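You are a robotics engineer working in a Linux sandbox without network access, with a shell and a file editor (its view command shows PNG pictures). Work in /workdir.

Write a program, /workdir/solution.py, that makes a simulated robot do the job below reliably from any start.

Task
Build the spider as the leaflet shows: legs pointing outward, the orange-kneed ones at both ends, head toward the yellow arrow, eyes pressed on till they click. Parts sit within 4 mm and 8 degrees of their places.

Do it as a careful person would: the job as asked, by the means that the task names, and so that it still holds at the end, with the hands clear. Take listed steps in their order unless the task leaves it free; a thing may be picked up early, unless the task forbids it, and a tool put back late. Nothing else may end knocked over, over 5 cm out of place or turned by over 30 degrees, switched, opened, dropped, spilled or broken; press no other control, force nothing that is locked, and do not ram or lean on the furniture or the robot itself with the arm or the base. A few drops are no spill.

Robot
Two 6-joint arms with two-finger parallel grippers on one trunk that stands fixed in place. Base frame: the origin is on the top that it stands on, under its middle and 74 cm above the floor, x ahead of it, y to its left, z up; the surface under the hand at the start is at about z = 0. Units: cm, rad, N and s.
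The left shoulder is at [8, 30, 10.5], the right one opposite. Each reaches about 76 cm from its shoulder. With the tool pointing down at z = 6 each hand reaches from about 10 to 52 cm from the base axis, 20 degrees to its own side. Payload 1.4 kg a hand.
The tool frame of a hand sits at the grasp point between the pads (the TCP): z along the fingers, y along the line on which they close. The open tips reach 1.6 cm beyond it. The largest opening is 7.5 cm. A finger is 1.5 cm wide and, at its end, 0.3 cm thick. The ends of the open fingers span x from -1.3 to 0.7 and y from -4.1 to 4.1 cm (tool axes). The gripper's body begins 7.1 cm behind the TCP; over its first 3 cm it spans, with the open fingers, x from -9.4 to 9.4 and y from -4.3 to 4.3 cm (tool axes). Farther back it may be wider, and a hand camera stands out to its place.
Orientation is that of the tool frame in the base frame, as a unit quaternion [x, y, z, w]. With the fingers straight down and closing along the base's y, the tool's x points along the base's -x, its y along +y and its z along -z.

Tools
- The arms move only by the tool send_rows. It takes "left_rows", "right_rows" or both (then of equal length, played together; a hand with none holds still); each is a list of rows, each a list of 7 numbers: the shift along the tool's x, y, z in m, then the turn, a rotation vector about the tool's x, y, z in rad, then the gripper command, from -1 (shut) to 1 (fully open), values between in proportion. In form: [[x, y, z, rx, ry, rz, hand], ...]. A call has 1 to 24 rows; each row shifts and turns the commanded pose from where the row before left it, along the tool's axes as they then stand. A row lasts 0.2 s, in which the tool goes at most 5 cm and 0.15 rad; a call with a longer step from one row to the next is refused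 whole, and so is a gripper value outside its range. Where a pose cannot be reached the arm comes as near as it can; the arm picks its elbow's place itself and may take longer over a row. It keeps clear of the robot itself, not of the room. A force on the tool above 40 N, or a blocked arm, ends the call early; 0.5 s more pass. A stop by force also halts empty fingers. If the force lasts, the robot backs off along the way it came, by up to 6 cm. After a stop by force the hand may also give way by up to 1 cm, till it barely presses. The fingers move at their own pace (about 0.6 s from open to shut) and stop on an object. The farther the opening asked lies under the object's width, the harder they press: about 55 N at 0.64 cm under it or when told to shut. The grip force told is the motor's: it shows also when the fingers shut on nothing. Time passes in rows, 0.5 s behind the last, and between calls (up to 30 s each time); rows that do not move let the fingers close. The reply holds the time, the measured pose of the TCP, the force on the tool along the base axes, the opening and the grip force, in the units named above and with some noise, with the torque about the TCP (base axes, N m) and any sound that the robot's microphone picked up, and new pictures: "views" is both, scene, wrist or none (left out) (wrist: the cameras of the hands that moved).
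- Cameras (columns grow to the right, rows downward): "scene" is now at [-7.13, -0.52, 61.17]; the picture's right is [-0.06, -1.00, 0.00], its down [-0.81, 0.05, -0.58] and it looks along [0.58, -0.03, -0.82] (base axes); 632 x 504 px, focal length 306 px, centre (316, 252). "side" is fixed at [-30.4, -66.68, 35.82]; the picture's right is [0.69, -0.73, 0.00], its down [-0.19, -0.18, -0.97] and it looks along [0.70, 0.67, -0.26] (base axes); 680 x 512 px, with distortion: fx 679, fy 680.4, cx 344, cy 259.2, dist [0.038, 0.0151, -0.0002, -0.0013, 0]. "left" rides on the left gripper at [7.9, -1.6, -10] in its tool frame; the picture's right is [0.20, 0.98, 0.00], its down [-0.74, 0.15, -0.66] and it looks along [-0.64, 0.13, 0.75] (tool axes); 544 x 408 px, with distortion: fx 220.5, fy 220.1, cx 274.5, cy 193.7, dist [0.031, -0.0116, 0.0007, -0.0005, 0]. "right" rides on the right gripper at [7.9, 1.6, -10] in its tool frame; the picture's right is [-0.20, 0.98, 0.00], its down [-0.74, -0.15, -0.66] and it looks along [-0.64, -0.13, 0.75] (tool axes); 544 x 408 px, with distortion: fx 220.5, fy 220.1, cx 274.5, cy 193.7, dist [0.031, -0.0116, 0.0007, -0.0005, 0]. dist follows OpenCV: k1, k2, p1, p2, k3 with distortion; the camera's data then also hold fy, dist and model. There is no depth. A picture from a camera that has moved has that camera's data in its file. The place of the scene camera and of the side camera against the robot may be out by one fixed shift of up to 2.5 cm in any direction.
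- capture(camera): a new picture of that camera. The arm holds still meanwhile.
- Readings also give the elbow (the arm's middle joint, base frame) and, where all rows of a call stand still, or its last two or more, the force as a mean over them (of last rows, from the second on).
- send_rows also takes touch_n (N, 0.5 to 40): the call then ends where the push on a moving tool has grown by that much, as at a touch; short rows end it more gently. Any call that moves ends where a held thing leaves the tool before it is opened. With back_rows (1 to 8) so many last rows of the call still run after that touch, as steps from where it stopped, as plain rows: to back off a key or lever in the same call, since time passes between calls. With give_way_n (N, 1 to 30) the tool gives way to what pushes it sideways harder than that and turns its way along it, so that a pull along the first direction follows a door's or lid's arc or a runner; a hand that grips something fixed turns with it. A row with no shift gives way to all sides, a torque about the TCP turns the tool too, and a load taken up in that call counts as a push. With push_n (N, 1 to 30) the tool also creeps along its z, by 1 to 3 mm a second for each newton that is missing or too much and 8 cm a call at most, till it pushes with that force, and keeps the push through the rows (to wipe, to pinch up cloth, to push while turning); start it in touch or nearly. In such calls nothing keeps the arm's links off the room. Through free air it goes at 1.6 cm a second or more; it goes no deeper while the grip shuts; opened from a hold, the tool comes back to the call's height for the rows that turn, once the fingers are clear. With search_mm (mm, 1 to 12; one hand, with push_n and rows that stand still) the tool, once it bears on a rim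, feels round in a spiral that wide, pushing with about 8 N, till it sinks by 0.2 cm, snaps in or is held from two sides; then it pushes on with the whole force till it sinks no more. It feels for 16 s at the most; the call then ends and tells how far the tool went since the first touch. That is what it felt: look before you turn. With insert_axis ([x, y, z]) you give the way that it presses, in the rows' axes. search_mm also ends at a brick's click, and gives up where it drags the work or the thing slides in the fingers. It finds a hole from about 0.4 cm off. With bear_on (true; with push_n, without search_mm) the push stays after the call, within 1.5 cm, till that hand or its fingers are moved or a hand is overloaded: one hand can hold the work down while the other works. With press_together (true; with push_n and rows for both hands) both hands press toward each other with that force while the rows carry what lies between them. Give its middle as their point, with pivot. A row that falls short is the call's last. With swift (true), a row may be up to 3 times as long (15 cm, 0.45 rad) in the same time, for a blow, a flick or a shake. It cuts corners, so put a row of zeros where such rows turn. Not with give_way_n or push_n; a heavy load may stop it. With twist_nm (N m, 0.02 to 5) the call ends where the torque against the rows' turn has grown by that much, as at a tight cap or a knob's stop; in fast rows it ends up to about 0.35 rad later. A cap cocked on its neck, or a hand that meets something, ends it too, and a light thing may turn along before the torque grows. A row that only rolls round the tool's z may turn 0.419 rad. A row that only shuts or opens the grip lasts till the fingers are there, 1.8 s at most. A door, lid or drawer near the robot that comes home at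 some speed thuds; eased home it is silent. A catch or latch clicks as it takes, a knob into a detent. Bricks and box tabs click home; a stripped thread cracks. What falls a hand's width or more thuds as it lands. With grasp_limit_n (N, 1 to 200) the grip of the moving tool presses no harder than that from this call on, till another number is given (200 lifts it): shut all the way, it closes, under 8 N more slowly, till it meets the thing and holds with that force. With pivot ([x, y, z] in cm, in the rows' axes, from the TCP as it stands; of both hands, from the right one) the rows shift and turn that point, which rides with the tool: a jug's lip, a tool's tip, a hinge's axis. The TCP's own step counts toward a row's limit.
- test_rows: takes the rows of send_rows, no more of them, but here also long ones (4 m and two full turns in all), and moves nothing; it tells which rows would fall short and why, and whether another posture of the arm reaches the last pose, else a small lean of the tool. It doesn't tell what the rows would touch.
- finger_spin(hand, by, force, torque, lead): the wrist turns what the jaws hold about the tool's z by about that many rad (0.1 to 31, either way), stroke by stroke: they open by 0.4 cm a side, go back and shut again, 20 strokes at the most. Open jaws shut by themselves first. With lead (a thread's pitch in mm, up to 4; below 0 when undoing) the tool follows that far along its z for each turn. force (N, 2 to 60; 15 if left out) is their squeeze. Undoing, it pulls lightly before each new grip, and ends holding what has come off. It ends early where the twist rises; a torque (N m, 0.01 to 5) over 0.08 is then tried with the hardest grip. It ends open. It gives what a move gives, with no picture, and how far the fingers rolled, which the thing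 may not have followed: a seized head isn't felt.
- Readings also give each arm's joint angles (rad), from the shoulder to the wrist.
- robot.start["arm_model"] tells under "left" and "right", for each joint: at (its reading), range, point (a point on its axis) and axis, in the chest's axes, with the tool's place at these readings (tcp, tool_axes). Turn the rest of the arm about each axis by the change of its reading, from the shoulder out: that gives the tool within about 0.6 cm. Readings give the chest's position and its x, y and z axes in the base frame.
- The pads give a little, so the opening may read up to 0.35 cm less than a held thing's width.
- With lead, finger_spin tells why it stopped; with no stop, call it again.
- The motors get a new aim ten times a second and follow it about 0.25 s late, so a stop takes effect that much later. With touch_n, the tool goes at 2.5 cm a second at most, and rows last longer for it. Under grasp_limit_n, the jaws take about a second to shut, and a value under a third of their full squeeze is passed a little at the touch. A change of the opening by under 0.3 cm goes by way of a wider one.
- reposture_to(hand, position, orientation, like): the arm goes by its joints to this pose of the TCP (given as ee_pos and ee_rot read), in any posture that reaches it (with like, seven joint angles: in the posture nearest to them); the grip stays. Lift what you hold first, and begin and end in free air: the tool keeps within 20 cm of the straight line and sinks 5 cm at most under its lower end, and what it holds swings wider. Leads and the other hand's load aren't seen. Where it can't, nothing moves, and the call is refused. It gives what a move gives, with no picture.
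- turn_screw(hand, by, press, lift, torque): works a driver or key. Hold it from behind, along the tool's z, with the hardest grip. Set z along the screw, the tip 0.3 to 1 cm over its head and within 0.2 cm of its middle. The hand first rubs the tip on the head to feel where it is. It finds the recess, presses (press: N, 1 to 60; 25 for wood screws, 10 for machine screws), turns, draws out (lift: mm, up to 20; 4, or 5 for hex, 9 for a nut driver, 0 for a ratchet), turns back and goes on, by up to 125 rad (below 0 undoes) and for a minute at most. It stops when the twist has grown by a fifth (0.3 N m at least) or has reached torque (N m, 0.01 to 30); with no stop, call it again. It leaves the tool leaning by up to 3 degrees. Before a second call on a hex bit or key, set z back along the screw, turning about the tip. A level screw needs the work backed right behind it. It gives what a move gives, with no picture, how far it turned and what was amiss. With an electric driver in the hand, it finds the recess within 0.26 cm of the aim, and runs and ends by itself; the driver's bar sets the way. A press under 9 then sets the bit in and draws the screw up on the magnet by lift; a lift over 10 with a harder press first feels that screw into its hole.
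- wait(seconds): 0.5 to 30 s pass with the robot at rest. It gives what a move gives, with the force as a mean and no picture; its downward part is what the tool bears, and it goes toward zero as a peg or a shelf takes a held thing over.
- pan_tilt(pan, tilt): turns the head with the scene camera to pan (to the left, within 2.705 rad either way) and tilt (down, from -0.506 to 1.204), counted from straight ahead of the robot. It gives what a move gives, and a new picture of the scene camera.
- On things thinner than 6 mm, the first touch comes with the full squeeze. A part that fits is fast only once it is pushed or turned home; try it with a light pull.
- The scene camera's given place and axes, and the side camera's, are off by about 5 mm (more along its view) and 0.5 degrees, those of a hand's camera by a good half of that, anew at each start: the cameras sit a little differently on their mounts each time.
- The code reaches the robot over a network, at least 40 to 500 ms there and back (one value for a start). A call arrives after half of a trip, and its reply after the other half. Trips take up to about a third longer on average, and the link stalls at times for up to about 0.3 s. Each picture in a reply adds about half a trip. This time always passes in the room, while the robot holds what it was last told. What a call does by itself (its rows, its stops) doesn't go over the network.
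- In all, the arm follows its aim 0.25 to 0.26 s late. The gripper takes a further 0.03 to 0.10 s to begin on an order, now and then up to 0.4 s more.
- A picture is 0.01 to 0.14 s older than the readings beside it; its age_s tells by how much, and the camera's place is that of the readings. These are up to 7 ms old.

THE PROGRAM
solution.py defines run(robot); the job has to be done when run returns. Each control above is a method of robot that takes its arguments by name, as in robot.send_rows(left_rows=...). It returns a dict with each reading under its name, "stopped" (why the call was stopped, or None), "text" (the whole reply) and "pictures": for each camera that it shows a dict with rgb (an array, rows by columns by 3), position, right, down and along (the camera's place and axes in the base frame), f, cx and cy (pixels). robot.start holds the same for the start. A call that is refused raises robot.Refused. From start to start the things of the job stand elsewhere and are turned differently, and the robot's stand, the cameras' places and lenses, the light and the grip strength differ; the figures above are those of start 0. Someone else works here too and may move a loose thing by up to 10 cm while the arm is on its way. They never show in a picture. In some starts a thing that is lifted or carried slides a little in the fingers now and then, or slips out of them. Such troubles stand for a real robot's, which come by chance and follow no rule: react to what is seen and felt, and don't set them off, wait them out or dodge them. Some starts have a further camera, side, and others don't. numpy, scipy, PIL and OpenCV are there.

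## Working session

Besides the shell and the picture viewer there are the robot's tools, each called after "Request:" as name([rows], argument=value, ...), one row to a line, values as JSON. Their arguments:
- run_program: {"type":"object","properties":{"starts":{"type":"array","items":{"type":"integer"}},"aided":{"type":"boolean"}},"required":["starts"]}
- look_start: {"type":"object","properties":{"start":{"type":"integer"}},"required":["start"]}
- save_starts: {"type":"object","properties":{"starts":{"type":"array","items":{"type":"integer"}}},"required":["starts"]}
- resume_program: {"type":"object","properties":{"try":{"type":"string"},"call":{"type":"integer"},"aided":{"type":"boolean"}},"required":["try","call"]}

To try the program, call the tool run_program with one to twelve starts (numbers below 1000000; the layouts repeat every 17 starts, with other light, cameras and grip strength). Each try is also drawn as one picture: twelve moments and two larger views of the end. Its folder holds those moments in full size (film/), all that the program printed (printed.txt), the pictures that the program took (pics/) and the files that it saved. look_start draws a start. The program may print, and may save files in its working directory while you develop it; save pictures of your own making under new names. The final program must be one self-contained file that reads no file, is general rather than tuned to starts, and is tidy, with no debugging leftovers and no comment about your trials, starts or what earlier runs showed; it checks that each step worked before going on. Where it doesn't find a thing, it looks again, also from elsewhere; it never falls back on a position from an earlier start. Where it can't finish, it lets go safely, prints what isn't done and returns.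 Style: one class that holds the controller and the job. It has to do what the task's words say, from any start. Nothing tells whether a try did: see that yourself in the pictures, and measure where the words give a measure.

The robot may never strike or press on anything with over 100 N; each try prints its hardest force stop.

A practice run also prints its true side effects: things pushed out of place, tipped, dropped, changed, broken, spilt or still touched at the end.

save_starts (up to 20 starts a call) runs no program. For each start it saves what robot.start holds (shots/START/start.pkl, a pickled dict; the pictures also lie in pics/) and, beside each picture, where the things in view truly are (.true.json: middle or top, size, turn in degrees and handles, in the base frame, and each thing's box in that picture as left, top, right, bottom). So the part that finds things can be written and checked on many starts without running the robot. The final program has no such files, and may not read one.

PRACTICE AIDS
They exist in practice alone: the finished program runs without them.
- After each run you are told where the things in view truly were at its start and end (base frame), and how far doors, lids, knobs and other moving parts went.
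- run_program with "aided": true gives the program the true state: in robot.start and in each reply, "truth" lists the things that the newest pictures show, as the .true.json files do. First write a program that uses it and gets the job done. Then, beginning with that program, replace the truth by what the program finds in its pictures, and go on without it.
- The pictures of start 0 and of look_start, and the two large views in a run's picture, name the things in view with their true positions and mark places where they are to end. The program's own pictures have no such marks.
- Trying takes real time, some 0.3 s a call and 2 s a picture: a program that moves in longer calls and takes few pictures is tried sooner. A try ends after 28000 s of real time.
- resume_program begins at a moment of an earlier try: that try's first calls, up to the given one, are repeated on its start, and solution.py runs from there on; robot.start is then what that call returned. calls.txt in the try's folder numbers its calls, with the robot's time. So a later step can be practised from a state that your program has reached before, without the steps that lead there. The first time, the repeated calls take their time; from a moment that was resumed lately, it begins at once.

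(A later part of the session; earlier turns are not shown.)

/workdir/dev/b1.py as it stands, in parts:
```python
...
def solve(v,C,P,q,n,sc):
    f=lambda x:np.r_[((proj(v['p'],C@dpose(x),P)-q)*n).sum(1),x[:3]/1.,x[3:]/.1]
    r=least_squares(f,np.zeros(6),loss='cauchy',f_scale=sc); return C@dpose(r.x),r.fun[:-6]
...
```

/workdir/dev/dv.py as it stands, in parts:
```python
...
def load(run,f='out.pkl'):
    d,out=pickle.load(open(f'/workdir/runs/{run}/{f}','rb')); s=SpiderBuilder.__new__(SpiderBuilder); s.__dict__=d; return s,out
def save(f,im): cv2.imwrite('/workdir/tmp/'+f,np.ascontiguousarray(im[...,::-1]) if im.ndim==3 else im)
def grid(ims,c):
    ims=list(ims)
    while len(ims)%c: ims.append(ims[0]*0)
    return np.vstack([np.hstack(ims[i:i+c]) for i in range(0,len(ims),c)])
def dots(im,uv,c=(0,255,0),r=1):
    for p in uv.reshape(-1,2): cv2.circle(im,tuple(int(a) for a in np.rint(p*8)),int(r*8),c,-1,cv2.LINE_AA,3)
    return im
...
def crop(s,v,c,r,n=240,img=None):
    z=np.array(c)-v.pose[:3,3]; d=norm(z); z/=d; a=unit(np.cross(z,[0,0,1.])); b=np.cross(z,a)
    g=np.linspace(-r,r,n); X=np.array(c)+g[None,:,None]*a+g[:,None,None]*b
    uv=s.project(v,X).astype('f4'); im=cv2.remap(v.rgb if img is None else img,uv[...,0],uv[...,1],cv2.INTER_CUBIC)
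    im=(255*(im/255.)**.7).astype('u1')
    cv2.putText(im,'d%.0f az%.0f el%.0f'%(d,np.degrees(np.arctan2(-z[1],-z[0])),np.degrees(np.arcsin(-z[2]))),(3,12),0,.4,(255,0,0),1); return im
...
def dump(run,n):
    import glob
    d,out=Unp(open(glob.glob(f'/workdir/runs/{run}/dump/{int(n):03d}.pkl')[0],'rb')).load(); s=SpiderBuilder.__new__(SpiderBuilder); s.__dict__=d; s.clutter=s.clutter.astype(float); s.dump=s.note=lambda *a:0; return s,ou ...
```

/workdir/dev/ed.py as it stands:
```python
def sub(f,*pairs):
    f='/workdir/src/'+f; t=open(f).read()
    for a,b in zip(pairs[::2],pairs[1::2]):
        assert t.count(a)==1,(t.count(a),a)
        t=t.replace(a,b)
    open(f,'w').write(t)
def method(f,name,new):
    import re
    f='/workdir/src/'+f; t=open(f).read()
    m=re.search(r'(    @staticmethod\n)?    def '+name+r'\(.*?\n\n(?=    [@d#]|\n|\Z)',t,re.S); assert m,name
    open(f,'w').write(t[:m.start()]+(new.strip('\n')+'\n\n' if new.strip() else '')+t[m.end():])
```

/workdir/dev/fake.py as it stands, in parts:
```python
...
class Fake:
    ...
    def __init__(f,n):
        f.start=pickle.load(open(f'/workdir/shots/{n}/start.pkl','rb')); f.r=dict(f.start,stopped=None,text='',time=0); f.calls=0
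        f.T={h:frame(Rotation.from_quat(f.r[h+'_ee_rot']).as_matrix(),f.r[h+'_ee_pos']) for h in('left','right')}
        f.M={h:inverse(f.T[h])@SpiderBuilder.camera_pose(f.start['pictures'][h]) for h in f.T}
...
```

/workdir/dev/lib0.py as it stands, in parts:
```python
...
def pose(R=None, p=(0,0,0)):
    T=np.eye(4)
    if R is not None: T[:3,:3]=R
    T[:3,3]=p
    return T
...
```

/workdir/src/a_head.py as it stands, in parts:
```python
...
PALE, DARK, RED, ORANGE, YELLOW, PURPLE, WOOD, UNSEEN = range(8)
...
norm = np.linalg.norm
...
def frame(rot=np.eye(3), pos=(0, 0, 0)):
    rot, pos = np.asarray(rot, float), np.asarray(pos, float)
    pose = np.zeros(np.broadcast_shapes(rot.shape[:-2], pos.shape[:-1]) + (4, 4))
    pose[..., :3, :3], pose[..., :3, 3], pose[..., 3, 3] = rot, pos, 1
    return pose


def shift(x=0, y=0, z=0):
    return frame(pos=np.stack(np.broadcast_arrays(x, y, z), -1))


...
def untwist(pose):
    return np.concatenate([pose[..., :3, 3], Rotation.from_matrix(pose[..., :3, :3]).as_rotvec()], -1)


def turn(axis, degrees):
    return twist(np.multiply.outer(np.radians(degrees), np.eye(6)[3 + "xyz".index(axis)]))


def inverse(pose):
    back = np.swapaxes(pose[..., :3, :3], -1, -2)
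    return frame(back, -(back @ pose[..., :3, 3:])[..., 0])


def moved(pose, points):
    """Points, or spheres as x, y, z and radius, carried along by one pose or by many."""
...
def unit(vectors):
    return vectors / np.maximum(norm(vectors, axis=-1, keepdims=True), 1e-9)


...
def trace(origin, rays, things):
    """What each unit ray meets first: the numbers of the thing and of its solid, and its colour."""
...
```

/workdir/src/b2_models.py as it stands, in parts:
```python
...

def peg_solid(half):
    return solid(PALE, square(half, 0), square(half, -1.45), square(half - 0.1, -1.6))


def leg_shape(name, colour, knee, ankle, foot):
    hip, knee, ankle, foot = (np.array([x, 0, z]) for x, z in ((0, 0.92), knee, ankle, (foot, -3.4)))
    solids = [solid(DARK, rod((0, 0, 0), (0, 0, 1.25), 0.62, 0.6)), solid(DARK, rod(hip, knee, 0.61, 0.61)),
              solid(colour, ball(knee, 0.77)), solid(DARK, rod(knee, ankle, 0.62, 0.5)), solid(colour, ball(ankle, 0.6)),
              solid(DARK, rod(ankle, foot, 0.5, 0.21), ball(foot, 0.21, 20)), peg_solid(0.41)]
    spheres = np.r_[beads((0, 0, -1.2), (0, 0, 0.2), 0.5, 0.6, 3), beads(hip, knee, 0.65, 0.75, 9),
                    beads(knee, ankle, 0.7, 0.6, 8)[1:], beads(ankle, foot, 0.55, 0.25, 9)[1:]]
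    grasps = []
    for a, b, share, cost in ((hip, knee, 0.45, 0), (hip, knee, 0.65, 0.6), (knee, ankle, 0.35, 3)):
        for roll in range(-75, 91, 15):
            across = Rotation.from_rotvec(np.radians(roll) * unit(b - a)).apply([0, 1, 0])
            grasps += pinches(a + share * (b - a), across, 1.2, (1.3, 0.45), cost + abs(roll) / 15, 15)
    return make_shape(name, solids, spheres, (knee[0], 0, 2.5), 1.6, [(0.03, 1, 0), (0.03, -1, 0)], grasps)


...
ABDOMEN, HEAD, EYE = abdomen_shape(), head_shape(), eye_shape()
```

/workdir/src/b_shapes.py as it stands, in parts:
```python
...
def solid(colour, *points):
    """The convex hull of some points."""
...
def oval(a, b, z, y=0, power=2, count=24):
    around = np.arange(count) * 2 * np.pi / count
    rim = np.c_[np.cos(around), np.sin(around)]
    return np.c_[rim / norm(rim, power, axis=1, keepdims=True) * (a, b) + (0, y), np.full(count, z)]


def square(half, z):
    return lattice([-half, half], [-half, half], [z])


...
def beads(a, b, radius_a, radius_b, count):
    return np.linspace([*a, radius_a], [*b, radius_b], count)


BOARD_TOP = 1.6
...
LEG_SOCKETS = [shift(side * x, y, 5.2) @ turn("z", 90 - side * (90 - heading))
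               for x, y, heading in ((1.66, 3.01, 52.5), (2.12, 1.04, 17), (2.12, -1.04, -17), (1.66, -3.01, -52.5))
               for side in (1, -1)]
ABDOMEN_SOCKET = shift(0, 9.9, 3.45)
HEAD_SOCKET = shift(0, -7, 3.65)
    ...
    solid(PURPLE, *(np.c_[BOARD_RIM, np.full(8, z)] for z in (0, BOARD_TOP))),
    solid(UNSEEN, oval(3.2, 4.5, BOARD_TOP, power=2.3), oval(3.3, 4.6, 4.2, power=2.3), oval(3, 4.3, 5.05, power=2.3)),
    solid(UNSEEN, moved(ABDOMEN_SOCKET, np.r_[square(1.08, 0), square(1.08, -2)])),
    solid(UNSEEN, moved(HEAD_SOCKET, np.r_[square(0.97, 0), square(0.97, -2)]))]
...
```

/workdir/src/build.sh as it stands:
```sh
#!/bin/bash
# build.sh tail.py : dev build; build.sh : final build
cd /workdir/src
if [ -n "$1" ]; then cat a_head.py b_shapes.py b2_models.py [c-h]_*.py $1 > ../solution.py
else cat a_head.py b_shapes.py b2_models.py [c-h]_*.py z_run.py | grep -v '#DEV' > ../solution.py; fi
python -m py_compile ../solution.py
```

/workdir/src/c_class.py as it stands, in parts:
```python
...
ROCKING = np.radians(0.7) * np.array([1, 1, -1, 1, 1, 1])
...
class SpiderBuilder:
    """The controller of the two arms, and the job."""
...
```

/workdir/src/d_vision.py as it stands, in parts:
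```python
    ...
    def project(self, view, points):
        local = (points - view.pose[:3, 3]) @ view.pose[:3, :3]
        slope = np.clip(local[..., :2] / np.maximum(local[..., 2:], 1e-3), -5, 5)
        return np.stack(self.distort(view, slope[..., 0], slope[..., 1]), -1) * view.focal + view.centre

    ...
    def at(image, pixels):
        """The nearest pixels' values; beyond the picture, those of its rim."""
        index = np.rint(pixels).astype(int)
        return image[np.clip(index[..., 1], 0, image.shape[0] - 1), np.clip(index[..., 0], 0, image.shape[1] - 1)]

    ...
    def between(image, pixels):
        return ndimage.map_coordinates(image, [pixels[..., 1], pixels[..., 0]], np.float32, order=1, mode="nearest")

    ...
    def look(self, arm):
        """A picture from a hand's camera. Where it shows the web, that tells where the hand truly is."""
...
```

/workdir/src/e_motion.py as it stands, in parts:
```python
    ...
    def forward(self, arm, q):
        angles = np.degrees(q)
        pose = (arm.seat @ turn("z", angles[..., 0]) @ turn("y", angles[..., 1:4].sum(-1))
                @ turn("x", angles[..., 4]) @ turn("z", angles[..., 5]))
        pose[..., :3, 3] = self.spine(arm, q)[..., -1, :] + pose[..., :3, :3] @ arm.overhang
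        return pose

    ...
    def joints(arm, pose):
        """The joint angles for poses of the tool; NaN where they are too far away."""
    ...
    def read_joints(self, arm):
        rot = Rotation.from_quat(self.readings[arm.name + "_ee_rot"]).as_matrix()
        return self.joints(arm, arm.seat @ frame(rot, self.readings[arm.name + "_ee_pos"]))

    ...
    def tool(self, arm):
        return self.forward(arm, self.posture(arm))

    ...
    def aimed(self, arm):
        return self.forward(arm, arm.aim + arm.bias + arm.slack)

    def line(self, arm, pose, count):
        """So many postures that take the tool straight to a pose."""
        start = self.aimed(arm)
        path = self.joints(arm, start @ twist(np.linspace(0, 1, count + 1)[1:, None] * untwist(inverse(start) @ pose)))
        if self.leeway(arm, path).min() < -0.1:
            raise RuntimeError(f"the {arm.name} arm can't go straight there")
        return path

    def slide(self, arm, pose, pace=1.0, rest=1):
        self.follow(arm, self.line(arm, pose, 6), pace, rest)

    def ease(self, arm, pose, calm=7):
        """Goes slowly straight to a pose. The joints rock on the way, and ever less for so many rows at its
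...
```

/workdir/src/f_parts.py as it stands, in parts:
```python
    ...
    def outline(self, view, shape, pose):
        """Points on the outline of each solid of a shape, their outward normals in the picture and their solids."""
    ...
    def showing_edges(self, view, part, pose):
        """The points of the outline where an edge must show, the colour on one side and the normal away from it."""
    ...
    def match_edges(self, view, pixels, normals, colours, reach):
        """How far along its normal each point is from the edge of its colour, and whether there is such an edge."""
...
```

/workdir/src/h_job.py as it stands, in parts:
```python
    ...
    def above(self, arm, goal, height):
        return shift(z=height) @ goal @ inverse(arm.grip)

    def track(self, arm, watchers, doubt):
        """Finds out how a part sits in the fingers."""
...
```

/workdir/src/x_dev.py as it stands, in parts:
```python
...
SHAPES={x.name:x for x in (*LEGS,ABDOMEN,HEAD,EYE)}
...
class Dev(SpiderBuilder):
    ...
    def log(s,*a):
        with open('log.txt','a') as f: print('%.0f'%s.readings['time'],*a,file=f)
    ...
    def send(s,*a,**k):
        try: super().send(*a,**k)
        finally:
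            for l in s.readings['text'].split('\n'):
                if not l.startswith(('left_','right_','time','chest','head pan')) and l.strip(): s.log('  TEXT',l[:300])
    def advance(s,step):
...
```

```bash
cd /workdir/dev; python - <<'EOF'
from ed import *
sub('x_dev.py',"and l.strip():","and l.strip() and 'joints allow' not in l:")
EOF
cat > w1.py <<'EOF'
# w1.py run r n n n : overlay around the part's origin
from dv import *
run,r=sys.argv[1],float(sys.argv[2]); ims=[]; n=330
def over(s,v,part,pose,c,r,n):
    P,N,C=s.showing_edges(v,part,pose); im=crop(s,v,c,r,n)
    z=c-v.pose[:3,3]; d=norm(z); z/=d; a=unit(np.cross(z,[0,0,1.])); b=np.cross(z,a)
    f=lambda X:(((X-v.pose[:3,3])@np.c_[a,b])/((X-v.pose[:3,3])@z)[:,None]*d/r+1)/2*(n-1)
    dots(im,f(moved(pose,s.outline(v,part.shape,pose)[0])),(0,120,255),.5)
    if len(P):
        g,ok=s.match_edges(v,s.project(v,moved(pose,P)),N,C,2); ok&=abs(g)<1.5; uv=f(moved(pose,P)); dots(im,uv[ok],r=.8); dots(im,uv[~ok],(255,0,255),.8)
    for S,h in [(x,.45) for x in LEG_SOCKETS]+[(HEAD_SOCKET,.56),(ABDOMEN_SOCKET,.675)]: dots(im,f(moved(s.board@S,square(h,0))),(255,0,0),1)
    return im
for k in sys.argv[3:]:
    s,(V,p,doubt,pose,best)=dump(run,k)
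    for v in V: ims.append(over(s,v,p,pose,moved(pose,(0,0,-1) if r<4 and p.shape is not EYE else p.shape.centre)[0],r,n)); cv2.putText(ims[-1],'#%s %s'%(k,v.camera),(3,n-5),0,.4,(255,0,0),1)
save('a.png',grid(ims,min(4,len(ims))))
EOF
python w1.py 015_start0 3 41 42 30 21
```

```text
(no output)
```

View /workdir/tmp/a.png

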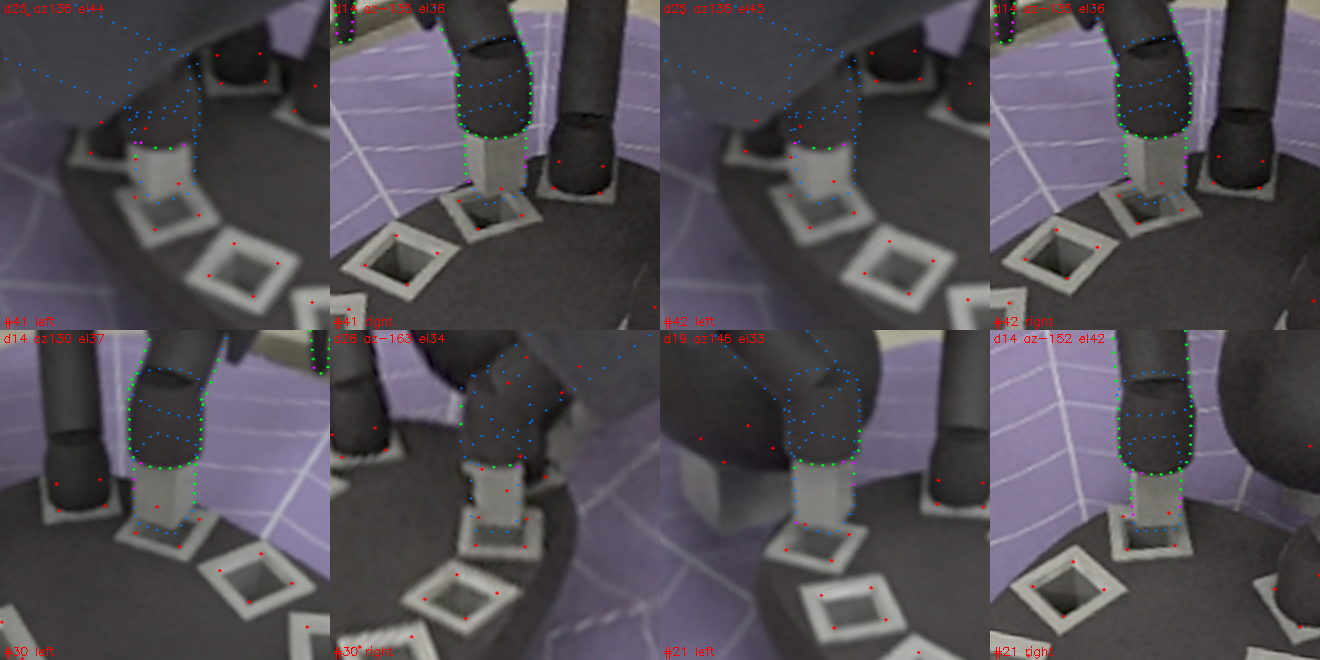

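```bash
cd /workdir/src; cat > x_res0.py <<'EOF'
class Unp(pickle.Unpickler):
    def persistent_load(s,n): return SHAPES[n]
def resume(robot,run,n):
    d,out=Unp(open(f'/workdir/runs/{run}/dump/{n:03d}.pkl','rb')).load(); s=Dev.__new__(Dev); s.__dict__=d; s.clutter=s.clutter.astype(float); s.robot=robot; return s
EOF
cat x_dev.py x_res0.py - > x_t.py <<'EOF'
def run(robot):
    s=resume(robot,'015_start0',43); arm=s.arms[1]; goal=s.board@LEG_SOCKETS[3]; part=arm.part
    def rep(t):
        s.track(arm,s.arms,(.2,.04)); print(t,round(s.readings['time']),untwist(inverse(goal)@part.pose)*np.repeat([1,57.3],3),(s.tool(arm)-s.aimed(arm))[:3,3],s.readings['right_ft_force'])
    rep('rim')
    for off in (None,(.2,0),(0,-.25),(-.25,.2)):
        if off:
            s.ease(arm,s.above(arm,goal,2.1)); rep('up'); s.ease(arm,shift(*off)@s.above(arm,goal,2.1)); s.ease(arm,shift(*off)@s.above(arm,goal,1.2)); rep('rim')
        s.send(arm,[arm.aim]*3,push_n=6,search_mm=4,insert_axis=(-s.tool(arm)[2,:3]).tolist())
        print([l for l in s.readings['text'].split('\n') if not l.startswith(('left','right_','time','chest','head pan','right joints'))]); rep('searched'); arm.aim=s.read_joints(arm)
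EOF
./build.sh x_t.py; tail -2 ../runs/015_start0/calls.txt
```

```text
295 646.2 s capture
296 649.4 s send_rows
```

Request:
resume_program(try="015_start0", call=296)

```text
start 0: the program ran to its end; ended at 755 s after 35 calls; force stops 0; side effects: spider leg2 is still touched; picture: runs/016_start0/film.png
truly, at the start (base frame, cm): web board middle [34.7, 1.5, 2.6], turned -93.0 degrees; long spider leg middle [37.9, -27.8, 6.1], turned 5.0 degrees; long spider leg middle [37.6, -23.7, 6.1], turned 5.0 degrees; short spider leg middle [37.0, -32.1, 5.5], turned 5.0 degrees; short spider leg middle [35.9, -19.6, 5.5], turned 5.0 degrees; short spider leg middle [44.5, 21.9, 5.5], turned 0.0 degrees; short spider leg middle [44.4, 30.3, 5.5], turned 0.0 degrees; long spider leg middle [45.8, 26.1, 6.1], turned 0.0 degrees; long spider leg middle [45.7, 34.5, 6.1], turned 0.0 degrees; spider abdomen middle [23.8, -36.6, 3.6], turned -96.0 degrees; spider head middle [30.1, 33.9, 3.8], turned 47.0 degrees; spider eye middle [25.9, 21.4, 2.2], turned -53.0 degrees; spider eye middle [35.8, 20.2, 2.2], turned 4.0 degrees; parts stand middle [39.2, 28.2, 2.4], turned -90.0 degrees; parts stand middle [31.2, -26.3, 2.4], turned -85.0 degrees; yellow plug middle [34.9, -46.0, 0.7], turned 176.0 degrees
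truly, at the end (base frame, cm): web board middle [34.7, 1.5, 2.6], turned -93.0 degrees; long spider leg middle [43.1, 6.8, 6.5], turned 35.0 degrees; long spider leg middle [37.6, -23.7, 6.1], turned 5.0 degrees; short spider leg middle [37.6, 8.4, 6.0], turned 69.0 degrees; short spider leg middle [35.9, -19.6, 5.5], turned 5.0 degrees; short spider leg middle [36.9, -5.7, 5.9], turned -76.0 degrees; short spider leg middle [44.4, 30.3, 5.5], turned 0.0 degrees; long spider leg middle [45.8, 26.1, 6.1], turned 0.0 degrees; long spider leg middle [42.5, -4.7, 6.5], turned -42.0 degrees; spider abdomen middle [44.8, 1.0, 5.4], turned -94.0 degrees; spider head middle [30.1, 33.9, 3.8], turned 47.0 degrees; spider eye middle [25.9, 21.4, 2.2], turned -53.0 degrees; spider eye middle [35.8, 20.2, 2.2], turned 4.0 degrees; parts stand middle [39.2, 28.2, 2.4], turned -90.0 degrees; leaflet middle [67.5, 0.0, 13.3], turned -90.0 degrees; parts stand middle [31.2, -26.3, 2.4], turned -85.0 degrees
rim 649 [ 0.   -0.    1.4  -0.32 -0.16 -0.2 ] [ 0.03 -0.03  0.57] [-2.5, -1.0, 0.6]
['the right tool went since the first touch: [-0.06, 0.28, -0.93]']
searched 668 [ 0.    0.15  0.72 -4.21  3.94 -4.05] [-0.12  0.31 -0.53] [-3.0, -3.2, 10.0]
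up 672 [-0.02  0.03  0.11  1.29  0.86 -1.06] [-0.02 -0.   -1.84] [-0.3, -0.6, 3.5]
rim 678 [-0.02  0.03  0.07  0.57  0.67  0.23] [-0.15 -0.   -1.25] [-0.4, -1.3, 6.7]
['the right tool went since the first touch: [-0.31, -0.2, 0.07]']
searched 697 [-0.12  0.1   0.1  -3.86 -4.16 -1.1 ] [-0.51 -0.26 -1.21] [3.4, 2.5, 7.9]
up 701 [-0.09  0.09  0.05 -0.35  0.56  0.01] [-0.09 -0.11 -1.95] [2.0, 2.9, 1.6]
rim 707 [-0.09  0.07  0.09 -1.31 -0.    0.33] [-0.17  0.22 -1.19] [-1.4, -0.8, 4.3]
['the right tool went since the first touch: [-0.01, -0.03, -0.01]']
searched 726 [-0.08  0.08  0.08 -2.3  -0.93 -1.37] [-0.01  0.07 -1.28] [-2.4, -1.6, 7.6]
up 730 [-0.08  0.06  0.08 -0.04  0.75  0.53] [-0.07 -0.15 -1.98] [-1.0, 1.1, 1.0]
rim 736 [-0.09  0.07  0.03 -0.03  0.02 -0.14] [ 0.15 -0.15 -1.1 ] [1.3, 3.1, 6.9]
['the right tool went since the first touch: [0.01, -0.03, 0.01]']
searched 754 [-0.07  0.08  0.04 -0.68 -0.59 -1.62] [ 0.14 -0.17 -1.14] [-0.8, -1.2, 9.1]
```

```bash
cd /workdir/src; grep -n " 61[67]\.\| 618\." ../runs/015_start0/calls.txt; cat x_dev.py x_res0.py - > x_t.py <<'EOF'
def run(robot):
    s=resume(robot,'015_start0',43); arm=s.arms[1]; goal=s.board@LEG_SOCKETS[3]; part=arm.part
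    s.slide(arm,s.above(arm,goal,4.2)); q0=arm.aim.copy(); R=[]; rng=np.random.default_rng(1)
    for k in range(70):
        q=q0+np.radians(rng.uniform(-1,1,6)*(1.1 if k<45 else .7))
        s.send(arm,np.linspace(arm.aim,q,4)[1:]); t0=s.readings['time']; r=s.read_joints(arm); F=s.readings['right_ft_force']
        v=s.look(arm); R.append((q,r,v.read,arm.slack.copy(),F))
    pickle.dump(R,open('R.pkl','wb'))
EOF
./build.sh x_t.py
```

```text
275:275 617.4 s send_rows
276:276 617.6 s capture
277:277 618.1 s capture
```

Request:
resume_program(try="015_start0", call=296)

```text
start 0: the program ran to its end; ended at 779 s after 141 calls; force stops 0; side effects: spider leg2 is still touched; picture: runs/017_start0/film.png
truly, at the start (base frame, cm): web board middle [34.7, 1.5, 2.6], turned -93.0 degrees; long spider leg middle [37.9, -27.8, 6.1], turned 5.0 degrees; long spider leg middle [37.6, -23.7, 6.1], turned 5.0 degrees; short spider leg middle [37.0, -32.1, 5.5], turned 5.0 degrees; short spider leg middle [35.9, -19.6, 5.5], turned 5.0 degrees; short spider leg middle [44.5, 21.9, 5.5], turned 0.0 degrees; short spider leg middle [44.4, 30.3, 5.5], turned 0.0 degrees; long spider leg middle [45.8, 26.1, 6.1], turned 0.0 degrees; long spider leg middle [45.7, 34.5, 6.1], turned 0.0 degrees; spider abdomen middle [23.8, -36.6, 3.6], turned -96.0 degrees; spider head middle [30.1, 33.9, 3.8], turned 47.0 degrees; spider eye middle [25.9, 21.4, 2.2], turned -53.0 degrees; spider eye middle [35.8, 20.2, 2.2], turned 4.0 degrees; parts stand middle [39.2, 28.2, 2.4], turned -90.0 degrees; parts stand middle [31.2, -26.3, 2.4], turned -85.0 degrees; yellow plug middle [34.9, -46.0, 0.7], turned 176.0 degrees
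truly, at the end (base frame, cm): web board middle [34.7, 1.5, 2.6], turned -93.0 degrees; long spider leg middle [43.1, 6.8, 6.5], turned 35.0 degrees; long spider leg middle [37.6, -23.7, 6.1], turned 5.0 degrees; short spider leg middle [37.8, 7.8, 9.9], turned 69.0 degrees; short spider leg middle [35.9, -19.6, 5.5], turned 5.0 degrees; short spider leg middle [36.9, -5.7, 5.9], turned -76.0 degrees; short spider leg middle [44.4, 30.3, 5.5], turned 0.0 degrees; long spider leg middle [45.8, 26.1, 6.1], turned 0.0 degrees; long spider leg middle [42.5, -4.7, 6.5], turned -42.0 degrees; spider abdomen middle [44.8, 1.0, 5.4], turned -94.0 degrees; spider head middle [30.1, 33.9, 3.8], turned 47.0 degrees; spider eye middle [25.9, 21.4, 2.2], turned -53.0 degrees; spider eye middle [35.8, 20.2, 2.2], turned 4.0 degrees; parts stand middle [39.2, 28.2, 2.4], turned -90.0 degrees; leaflet middle [67.5, 0.0, 13.3], turned -90.0 degrees; parts stand middle [31.2, -26.3, 2.4], turned -85.0 degrees
```

```bash
cd /workdir/dev; python -c "import matplotlib" ; cat > j1.py <<'EOF'
from dv import *
R=pickle.load(open('/workdir/runs/017_start0/R.pkl','rb')); q,r,r2,sl=[np.degrees([x[k] for x in R]) for k in range(4)]
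def plot(x,y,t,xr=1.5,yr=.8):
    im=np.full((220,220,3),255,'u1'); im[110]=im[:,110]=170
    for k in np.arange(-.6,.61,.2): im[int(110-k/yr*110),::4]=200
    dots(im,np.c_[110+x/xr*110,110-y/yr*110],(200,0,0),1.5); cv2.putText(im,t,(3,12),0,.4,(0,0,255),1); im[0]=im[:,0]=0; return im
d=r[1:]-r2[:-1]
save('a.png',grid([plot(d[:,j],(q-r)[1:,j],'aim-read vs move j%d'%j) for j in range(6)]+[plot(d[:,j],sl[1:,j],'slack vs move') for j in range(6)]+[plot((q-r)[:,j],(r2-r)[:,j]*5,'5*creep vs aim-read',.8) for j in range(6)],6))
EOF
python j1.py
```

```text
Traceback (most recent call last):
  File "<string>", line 1, in <module>
    import matplotlib
ModuleNotFoundError: No module named 'matplotlib'
```

View /workdir/tmp/a.png

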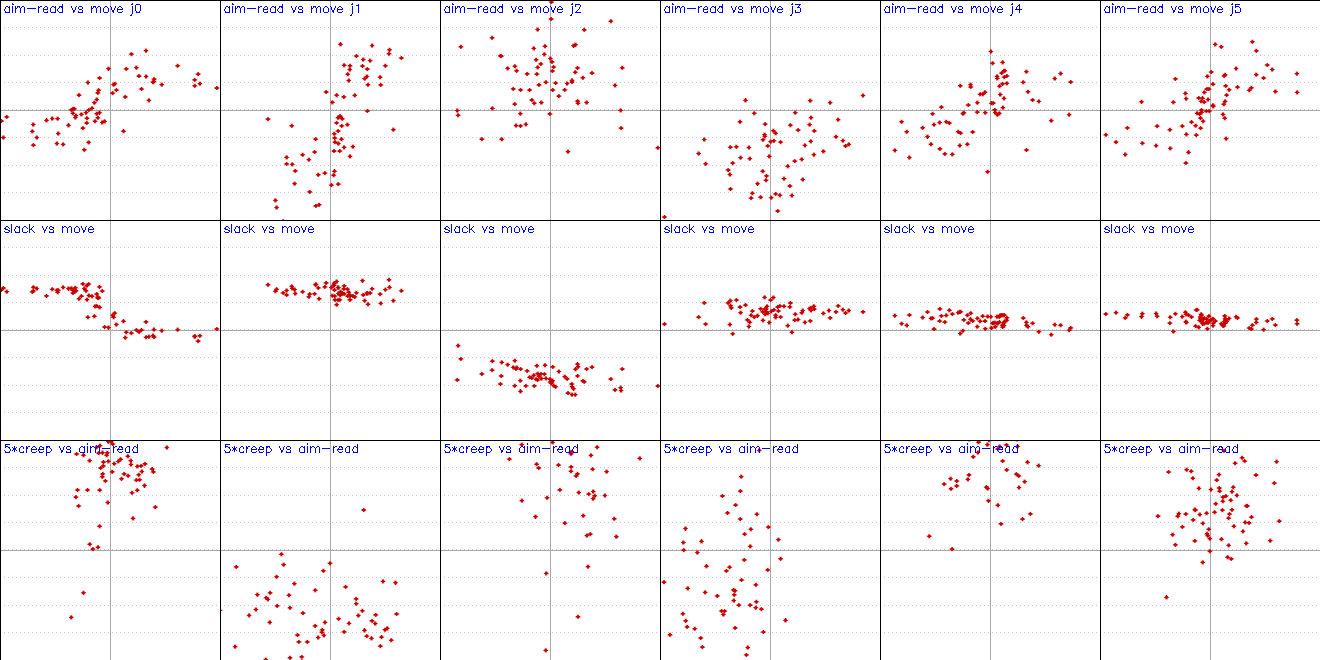

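```bash
cd /workdir/dev; cat > w2.py <<'EOF'
from dv import *
ims=[]
for k,i in((37,1),(26,0),(19,1),(7,0)):
    s,(V,p,doubt,pose,best)=dump('015_start0',k); v=V[i]; r=2.4; n=330; c=moved(pose,(0,0,-2))[0]; im=crop(s,v,c,r,n)
    z=c-v.pose[:3,3]; d=norm(z); z/=d; a=unit(np.cross(z,[0,0,1.])); b=np.cross(z,a)
    f=lambda X:(((X-v.pose[:3,3])@np.c_[a,b])/((X-v.pose[:3,3])@z)[:,None]*d/r+1)/2*(n-1)
    h=.36 if k!=7 else .585
    dots(im,f(moved(pose,square(h,-1.4))),(255,0,0),1); dots(im,f(moved(pose,square(h,-1.6))),(0,0,255),1); ims.append(im)
save('a.png',grid(ims,4))
R=pickle.load(open('/workdir/runs/017_start0/R.pkl','rb')); arm=s.arms[1]
E=untwist(inverse(s.forward(arm,np.array([x[1] for x in R])))@s.forward(arm,np.array([x[2] for x in R])))*np.repeat([10,57.3],3); print(E.mean(0),E.std(0)); print(arm.given_mount[:3,3]); print({k:v for k,v in s.readings.items() if k.startswith('right')})
for n in range(8):
    st=pickle.load(open(f'/workdir/shots/{n}/start.pkl','rb')); b=SpiderBuilder(Record(start=st)); print([a.given_mount[:3,3] for a in b.arms])
EOF
python w2.py
```

```text
[ 0.22  0.59 -0.34  0.1  -0.   -0.03] [0.26 0.46 0.23 0.06 0.07 0.06]
[  7.9    1.53 -10.11]
{'right_ee_pos': [44.34, 0.47, 9.5], 'right_ee_rot': [0.043, 0.969, 0.007, 0.243], 'right_ft_force': [-1.6, -1.8, -0.7], 'right_wrist_torque': [0.02, -0.03, 0.01], 'right_opening': 5.64, 'right_grip_force': 54.8, 'right_joint angles': [0.721, 0.646, 0.0, 1.103, 1.016, 1.894, 0.749], 'right_elbow': [19.39, -18.22, 31.6]}
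[array([  7.8 ,  -1.61, -10.05]), array([  7.9 ,   1.53, -10.11])]
[array([  7.87,  -1.64, -10.03]), array([  7.97,   1.59, -10.1 ])]
[array([  7.87,  -1.69, -10.06]), array([  7.91,   1.7 , -10.09])]
[array([  7.9 ,  -1.66, -10.06]), array([  7.88,   1.77, -10.09])]
[array([  7.89,  -1.67, -10.05]), array([  7.87,   1.77, -10.11])]
[array([  7.84,  -1.7 , -10.08]), array([  7.92,   1.73, -10.12])]
[array([  7.89,  -1.66, -10.06]), array([  7.91,   1.7 , -10.11])]
[array([  7.86,  -1.67, -10.03]), array([  7.95,   1.7 , -10.09])]
```

View /workdir/tmp/a.png

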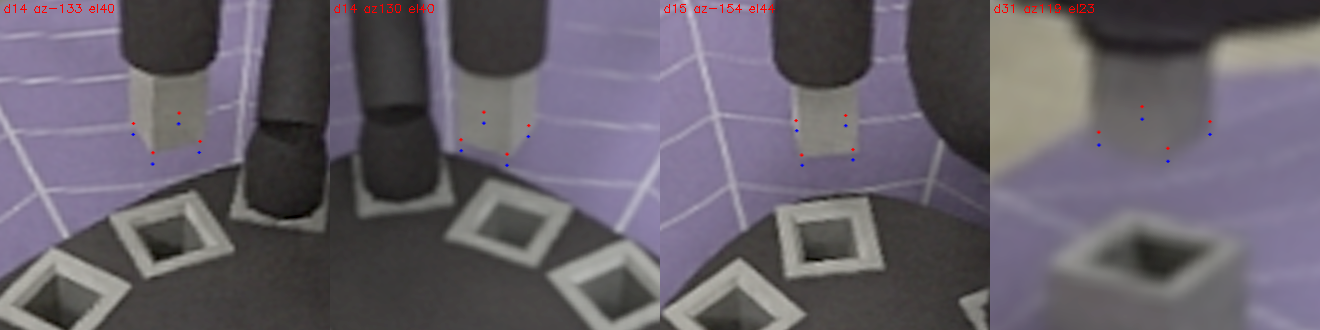

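```bash
cd /workdir/dev; python - <<'EOF'
from dv import *
for name in('left','right'):
  E=[]
  for k in range(3,43):
    s,o=dump('015_start0',k)
    if len(o)!=5: continue
    for v in o[0]:
        arm=s.arms[name=='right']
        if v.camera==name: E.append(untwist(inverse(s.forward(arm,s.read_joints(arm)))@s.forward(arm,v.read))*np.repeat([10,57.3],3))
  print(name,np.mean(E,0),np.std(E,0))
from ed import *
sub('b2_models.py','''def peg_solid(half):
    return solid(PALE, square(half, 0), square(half, -1.45), square(half - 0.1, -1.6))''','''def peg_solid(half, length=1.6):
    return solid(PALE, square(half, 0), square(half, -length))''','peg_solid(0.41)','peg_solid(0.39, 1.42)','(knee[0], 0, 2.5), 1.6,','(knee[0], 0, 2.5), 1.42,','beads((0, 0, -1.2), (0, 0, 0.2)','beads((0, 0, -1), (0, 0, 0.2)')
EOF
cd ../src; cat x_dev.py x_res0.py - > x_t.py <<'EOF'
def run(robot):
    s=resume(robot,'015_start0',43); arm=s.arms[1]; goal=s.board@LEG_SOCKETS[3]; part=arm.part; rng=np.random.default_rng(2)
    def tip():
        v=s.look(arm); return moved(inverse(goal)@v.pose@inverse(arm.mount)@arm.grip,(0,0,-1.42))[0]
    def rock(pose,a):
        path=s.line(arm,pose,4); sw=np.r_[np.ones(4),np.linspace(1,0,12)]*a/.7; sw[::2]*=-1
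        s.send(arm,np.r_[path,np.tile(path[-1],(12,1))]-arm.bias-arm.slack+np.outer(sw,ROCKING))
    s.ease(arm,s.above(arm,goal,2.2)); V=s.track(arm,s.arms,(.2,.04)); arm.grip=arm.mount@inverse(V[1].pose)@part.pose
    for k in range(14):
        off=np.r_[unit(rng.normal(size=2))*(0 if k<6 else .15 if k<10 else .27),0]; G=goal@frame(pos=off); trim=np.zeros(3); out='off %s'%(10*off[:2]).round(1)
        s.slide(arm,shift(*rng.normal(size=2)*.0)@s.above(arm,goal,2.8)); s.slide(arm,shift(*rng.normal(size=2)*.4)@s.above(arm,goal,3))
        for j in range(3):
            rock(s.above(arm,G@frame(pos=trim),1.42+.45),1.1); e=tip()-off-(0,0,.45); out+=' h%s'%(10*e).round(1); trim-=.7*e
            if norm(e[:2])<.06: break
        down=s.above(arm,G@frame(pos=trim),1.42-.8); s.slide(arm,down,.3); t=tip(); out+=' LAND%s'%(10*t).round(1)
        for r in (.3,.5,.7,.9,1.1):
            if t[2]<-.35: break
            a=np.arange(12)*2*np.pi/5.3+rng.uniform(0,6); rr=r*np.r_[.5,np.ones(9),.5,0]
            s.send(arm,s.joints(arm,shift(rr*np.cos(a),rr*np.sin(a))@down)-arm.bias-arm.slack); t=tip(); out+=' r%.1f%s'%(r,(10*t).round(1))
        s.log(' '.join(out.split()))
EOF
./build.sh x_t.py
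```

```text
left [ 0.42 -0.26  0.11  0.03  0.01 -0.  ] [0.23 0.56 0.16 0.05 0.06 0.06]
right [-0.34  0.56 -0.2   0.01 -0.02 -0.  ] [0.44 0.56 0.23 0.05 0.08 0.06]
```

Request:
resume_program(try="015_start0", call=296)

```text
start 0: the program ran to its end; ended at 1019 s after 197 calls; force stops 0; side effects: spider leg2 is still touched; picture: runs/018_start0/film.png
truly, at the start (base frame, cm): web board middle [34.7, 1.5, 2.6], turned -93.0 degrees; long spider leg middle [37.9, -27.8, 6.1], turned 5.0 degrees; long spider leg middle [37.6, -23.7, 6.1], turned 5.0 degrees; short spider leg middle [37.0, -32.1, 5.5], turned 5.0 degrees; short spider leg middle [35.9, -19.6, 5.5], turned 5.0 degrees; short spider leg middle [44.5, 21.9, 5.5], turned 0.0 degrees; short spider leg middle [44.4, 30.3, 5.5], turned 0.0 degrees; long spider leg middle [45.8, 26.1, 6.1], turned 0.0 degrees; long spider leg middle [45.7, 34.5, 6.1], turned 0.0 degrees; spider abdomen middle [23.8, -36.6, 3.6], turned -96.0 degrees; spider head middle [30.1, 33.9, 3.8], turned 47.0 degrees; spider eye middle [25.9, 21.4, 2.2], turned -53.0 degrees; spider eye middle [35.8, 20.2, 2.2], turned 4.0 degrees; parts stand middle [39.2, 28.2, 2.4], turned -90.0 degrees; parts stand middle [31.2, -26.3, 2.4], turned -85.0 degrees; yellow plug middle [34.9, -46.0, 0.7], turned 176.0 degrees
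truly, at the end (base frame, cm): web board middle [34.7, 1.5, 2.6], turned -93.0 degrees; long spider leg middle [43.1, 6.8, 6.5], turned 35.0 degrees; long spider leg middle [37.6, -23.7, 6.1], turned 5.0 degrees; short spider leg middle [37.8, 8.4, 6.9], turned 66.0 degrees; short spider leg middle [35.9, -19.6, 5.5], turned 5.0 degrees; short spider leg middle [36.9, -5.7, 5.9], turned -76.0 degrees; short spider leg middle [44.4, 30.3, 5.5], turned 0.0 degrees; long spider leg middle [45.8, 26.1, 6.1], turned 0.0 degrees; long spider leg middle [42.5, -4.7, 6.5], turned -42.0 degrees; spider abdomen middle [44.8, 1.0, 5.4], turned -94.0 degrees; spider head middle [30.1, 33.9, 3.8], turned 47.0 degrees; spider eye middle [25.9, 21.4, 2.2], turned -53.0 degrees; spider eye middle [35.8, 20.2, 2.2], turned 4.0 degrees; parts stand middle [39.2, 28.2, 2.4], turned -90.0 degrees; leaflet middle [67.5, 0.0, 13.3], turned -90.0 degrees; parts stand middle [31.2, -26.3, 2.4], turned -85.0 degrees
```

```bash
cat /workdir/runs/018_start0/log.txt
```

```text
652      #1 locate short leg 0.84 [0.03, 0.03] [-0.01  0.06  0.   -0.08  0.03  0.04]
675 off [ 0. -0.] h[-1.1 -0.3 -0.3] h[0.3 0.3 2.4] LAND[ 1.1 -0.1 0.5] r0.3[ 0.2 -0.2 -0.4] r0.5[-0.5 0.6 -8.6]
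702 off [ 0. -0.] h[0.3 0.6 0.3] h[-1.1 -0.5 -0.2] h[0.1 1. 0.3] LAND[0.9 0.6 0.2] r0.3[-0. 0.2 -0.7] r0.5[ -0.9 0.7 -12.2]
728 off [ 0. -0.] h[-0.3 1.2 0.6] h[ 0.4 -0.7 -2.6] h[0.1 1.6 2.2] LAND[-0.1 0.2 -0.8] r0.3[-0.2 0.4 -0.9] r0.5[ -0.8 0.7 -10.7]
759 off [-0. 0.] h[-0.2 -1.3 0.8] h[-1. 1.9 -0.4] h[0. 0.7 0. ] LAND[ 0.8 0.3 -0.1] r0.3[ 0.2 0.2 -0.6] r0.5[ 0.1 0.3 -0.8] r0.7[ -0.6 0.8 -10.9]
781 off [0. 0.] h[-0.8 -0.2 1. ] h[-0.1 0.3 -0.6] LAND[ 1.5 -0.3 0.5] r0.3[ 1. -0.3 -0.1] r0.5[-0.3 0.9 -8. ]
796 off [ 0. -0.] h[-0.5 0.3 0.8] LAND[ 0.1 0.9 -1.3] r0.3[-0.2 1. -7.1]
806 off [-1.3 0.8] h[-0.3 -0. 1.9] LAND[-0.5 1.1 -4. ]
833 off [0.1 1.5] h[-1.5 0.8 2.1] h[-1.1 0.4 -0. ] h[ 1. -1.1 0. ] LAND[ 0.7 0.4 -0.4] r0.3[ 0.3 0.6 -0.8] r0.5[-0.1 1.2 -7.7]
871 off [-1.3 -0.8] h[-1.6 2.4 0.3] h[-0.7 -0.5 0.8] h[ 0.1 -0.8 0.3] LAND[-0.7 -1.7 0.9] r0.3[ 0.1 -2. 0.9] r0.5[ 1.3 -2.2 0.9] r0.7[ 2.1 -2.1 0.8] r0.9[ 2.1 -2.3 0.8] r1.1[ 2.2 -3.5 0.9]
909 off [ 1.5 -0.2] h[-1.9 -0.3 1.9] h[-0.3 1.6 0.3] h[ 0.3 -1. 0.4] LAND[ 1.7 -1.1 0.7] r0.3[ 2.2 -1.3 0.7] r0.5[ 2.3 -1.4 0.7] r0.7[ 2.2 -1.5 0.7] r0.9[ 2.2 -1.5 0.7] r1.1[ 2.3 -1.8 0.7]
932 off [-2.7 -0.5] h[-1.8 1.3 1.6] h[-0.3 -0.7 2. ] h[-0.4 0.8 -0.6] LAND[-1.1 0.2 -0.1] r0.3[ 0.3 1.8 -5.4]
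955 off [-2.6 0.6] h[-2.3 0.1 2.1] h[-0.1 1.9 0.6] h[-0.4 0.2 0.4] LAND[-0.8 0.4 -0.1] r0.3[ 0.6 1.9 -4.5]
992 off [-1.7 -2.1] h[-2.4 0.5 1.9] h[-0.7 1.7 1.4] h[-0.4 -1. 0.1] LAND[-1.4 -3.2 0.8] r0.3[ 0. -3.6 0.8] r0.5[ 1.3 -3.9 0.8] r0.7[ 2.7 -2.8 0.7] r0.9[ 2.5 -2.4 0.6] r1.1[-0. -1.2 0.5]
1019 off [-2. 1.8] h[-2.2 0.7 1.8] h[-0.1 2.1 1.8] h[-0. -0.1 0.6] LAND[ 0.7 2.2 -2. ] r0.3[ 0.7 2.1 -3.2] r0.5[ 0.7 2.1 -3.5]
```

```bash
cd /workdir/dev; cat > k3.py <<'EOF'
from dv import *
import glob
from scipy.optimize import minimize
D=[]
for run in sys.argv[1:]:
  for f in sorted(glob.glob(f'/workdir/runs/{run}/dump/*.pkl')):
    s,o=dump(run,f[-7:-4])
    if len(o)!=5: continue
    for v in o[0]:
        if v.play<.05: D.append((s,v,cv2.GaussianBlur(v.rgb[...,1].astype('f4'),(0,0),.6)))
t=np.linspace(-.7,.7,5); E=np.vstack([moved(turn('z',a),np.c_[np.ones(5),t,np.zeros(5)]) for a in(0,90,180,270)]); Nn=np.vstack([moved(turn('z',a),np.tile([1.,0,0],(5,1))) for a in(0,90,180,270)])
for S,h in [(x,.76) for x in LEG_SOCKETS]+[(HEAD_SOCKET,.96),(ABDOMEN_SOCKET,1.08)]:
    if h>.8: continue
    obs=[]
    for s,v,g in D:
        B=s.board@S; P=moved(B,E*h)
        if norm(v.pose[:3,3]-B[:3,3])>27: continue
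        th=[(p.pose,p.shape.solids) for p in s.parts]+v.robot
        ok=np.all([trace(v.pose[:3,3],unit(moved(B,E*hh)-v.pose[:3,3]),th)[0]<0 for hh in(h-.3,h+.4)],0)
        off=np.linspace(-.2,.25,46); X=moved(B,(E[:,None]*h+off[:,None]*Nn[:,None]).reshape(-1,3)); uv=s.project(v,X); pr=s.between(g,uv).reshape(20,-1); d=-np.gradient(pr,axis=1)
        ok&=(s.at(v.labels,uv).reshape(20,-1)[:,-1]==DARK)&(pr.max(1)-pr[:,-1]>25)
        view=unit(moved(inverse(B),v.pose[:3,3])[0]); ok&=Nn@view<.05
        w=np.maximum(d-.6*d.max(1,keepdims=True),0); e=(w*off).sum(1)/(w.sum(1)+1e-9)
        for i in np.flatnonzero(ok): obs.append([*Nn[i,:2],-Nn[i]@view/view[2],np.cross(E[i]*h,Nn[i])[2]/57.3,1,e[i]])
    O=np.array(obs)
    if len(O)<20: continue
    W=np.ones(len(O))
    for _ in range(5): x=np.linalg.solve(O[:,:5].T*W@O[:,:5]+np.diag([0,0,1e3,0,.01]),O[:,:5].T*W@O[:,5]); W=1/(1+((O[:,:5]@x-O[:,5])/.02)**2)
    print(len(O),S[:2,3],'->',moved(S,x[:3])[0].round(3),'dyaw %.1f half %.3f rms %.3f'%(x[3],x[4]+h,np.median(abs(O[:,:5]@x-O[:,5]))))
EOF
python k3.py 015_start0
```

```text
75 [1.66 3.01] -> [1.66 3.01 5.2 ] dyaw 0.7 half 0.760 rms 0.006
198 [-1.66  3.01] -> [-1.66  3.02  5.2 ] dyaw -0.8 half 0.758 rms 0.013
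197 [2.12 1.04] -> [2.11 1.05 5.2 ] dyaw 0.3 half 0.746 rms 0.006
347 [-2.12  1.04] -> [-2.12  1.05  5.2 ] dyaw 0.4 half 0.751 rms 0.006
252 [ 2.12 -1.04] -> [ 2.11 -1.03  5.2 ] dyaw 0.0 half 0.757 rms 0.007
401 [-2.12 -1.04] -> [-2.12 -1.03  5.2 ] dyaw 0.1 half 0.758 rms 0.009
299 [ 1.66 -3.01] -> [ 1.66 -3.02  5.2 ] dyaw -0.3 half 0.756 rms 0.008
286 [-1.66 -3.01] -> [-1.67 -3.01  5.2 ] dyaw 0.6 half 0.757 rms 0.010
```

```bash
cd /workdir/dev; sed -n 39,70p m1.py; python - <<'EOF'
from ed import *
sub('b_shapes.py','''    solid(UNSEEN, oval(3.2, 4.5, BOARD_TOP, power=2.3), oval(3.3, 4.6, 4.2, power=2.3), oval(3, 4.3, 5.05, power=2.3)),
''','''    solid(DARK, oval(3.2, 4.5, BOARD_TOP, power=2.3), oval(3.3, 4.6, 4.2, power=2.3), oval(3, 4.3, 5.05, power=2.3)),
    *(solid(UNSEEN, moved(socket, np.r_[square(0.76, 0), square(0.76, -0.2)])) for socket in LEG_SOCKETS),
''')
EOF
../src/build.sh x_dev.py; sed -i 's/^    for v in V: ims/    if "REFIT" in os.environ: p0=pose; pose,t=s.fit(p,pose,V,doubt); print(k,best,t.tolist(),untwist(inverse(p0)@pose)*np.repeat([10,57.3],3))\n&/; s/^from dv import \*/&\nimport os/' w1.py; REFIT=1 python w1.py 015_start0 7.5 37 41 16 35
```

```text
def tune(build,p,items,fixed=(),iters=8):
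    """items: list of [s,views,pose]"""
    keys=[k for k in p if k not in fixed]; p0=dict(p)
    for it in range(iters):
        part=mk(build(p)); alts=[mk(build(dict(p,**{k:p[k]+.01}))) for k in keys]; A=[];b=[];reach=6 if it<3 else 3
        for I in items:
            s,V,pose=I; pose=I[2]=s.fit(part,pose,V,reaches=(8,5,3) if it==0 else (3,))[0]; K=[];J=[];g_=[]
            for vi,v in enumerate(V):
                P,N,C=s.showing_edges(v,part,pose)
                if len(P)<10: continue
                Pa,Na,O=s.outline(v,part.shape,pose); idx=cdist(P,Pa).argmin(1); O=O[idx]; sg=np.sign((N*Na[idx]).sum(1))
                uv=s.project(v,moved(pose,P)); g,ok=s.match_edges(v,uv,N,C,reach); w=ok/np.sqrt(1+(g/(reach/3))**2)
                def sup(pt):
                    out=np.zeros(len(P))
                    for j,x in enumerate(pt.shape.solids): m=O==j; out[m]=(s.project(v,moved(pose,x.corners))@Na[idx][m].T).max(0)
                    return out*sg
                s0=sup(part); K.append(np.array([(sup(a)-s0)/.01 for a in alts]).T*w[:,None])
                Jp=np.array([((s.project(v,moved(pose@twist(e*1e-4),P))-uv)*N).sum(1)/1e-4 for e in np.eye(6)]).T; Jv=np.zeros((len(P),2*len(V))); Jv[:,2*vi:2*vi+2]=N
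                J.append(np.c_[Jp,Jv]*w[:,None]); g_.append(g*w)
            K=np.vstack(K);J=np.vstack(J);g=np.hstack(g_); A.append(K-J@np.linalg.lstsq(J,K,1e-6)[0]); b.append(g-J@np.linalg.lstsq(J,g,1e-6)[0])
        A=np.vstack(A);b=np.hstack(b); lam=15; d=np.linalg.solve(A.T@A+(lam+60)*np.eye(len(keys)),A.T@b+lam*np.array([p0[k]-p[k] for k in keys]))
        for k,x in zip(keys,d): p[k]+=x
    print('rms',b.std().round(2),{k:round(float(x),2) for k,x in p.items()}); X=np.vstack([x.corners for x in build(p)]); print('bbox',X.min(0),X.max(0),np.ptp(X,axis=0))
    return mk(build(p))
def gather(name,runs,origin):
    out=[]
    for run in runs:
        s,o=load(run); s.parts=[]; s.stands=[]; tb=[t for t in o['truth'] if 'board' in t['name']][0]; D=shift(*(s.board[:2,3]-tb['centre'][:2]))
        for k in o:
            if k.startswith(name) and o[k]: out.append([s,o[k],D@o['P'+k]@shift(*origin)])
    return out
if __name__=='__main__':
37 0.8021978021978022 [[90, 106], [65, 69]] [ 0.12 -0.04 -0.27  0.4   0.04 -0.08]
41 0.7975460122699386 [[78, 89], [56, 64]] [ 0.07 -0.02 -0.12  0.19  0.01 -0.03]
16 0.5789473684210527 [[21, 26], [7, 12]] [-0.44 -0.08 -0.27 -0.42  0.31 -0.24]
35 0.7872340425531915 [[61, 65], [51, 63]] [-0.18  0.01 -0.07  0.15 -0.25 -0.02]
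```

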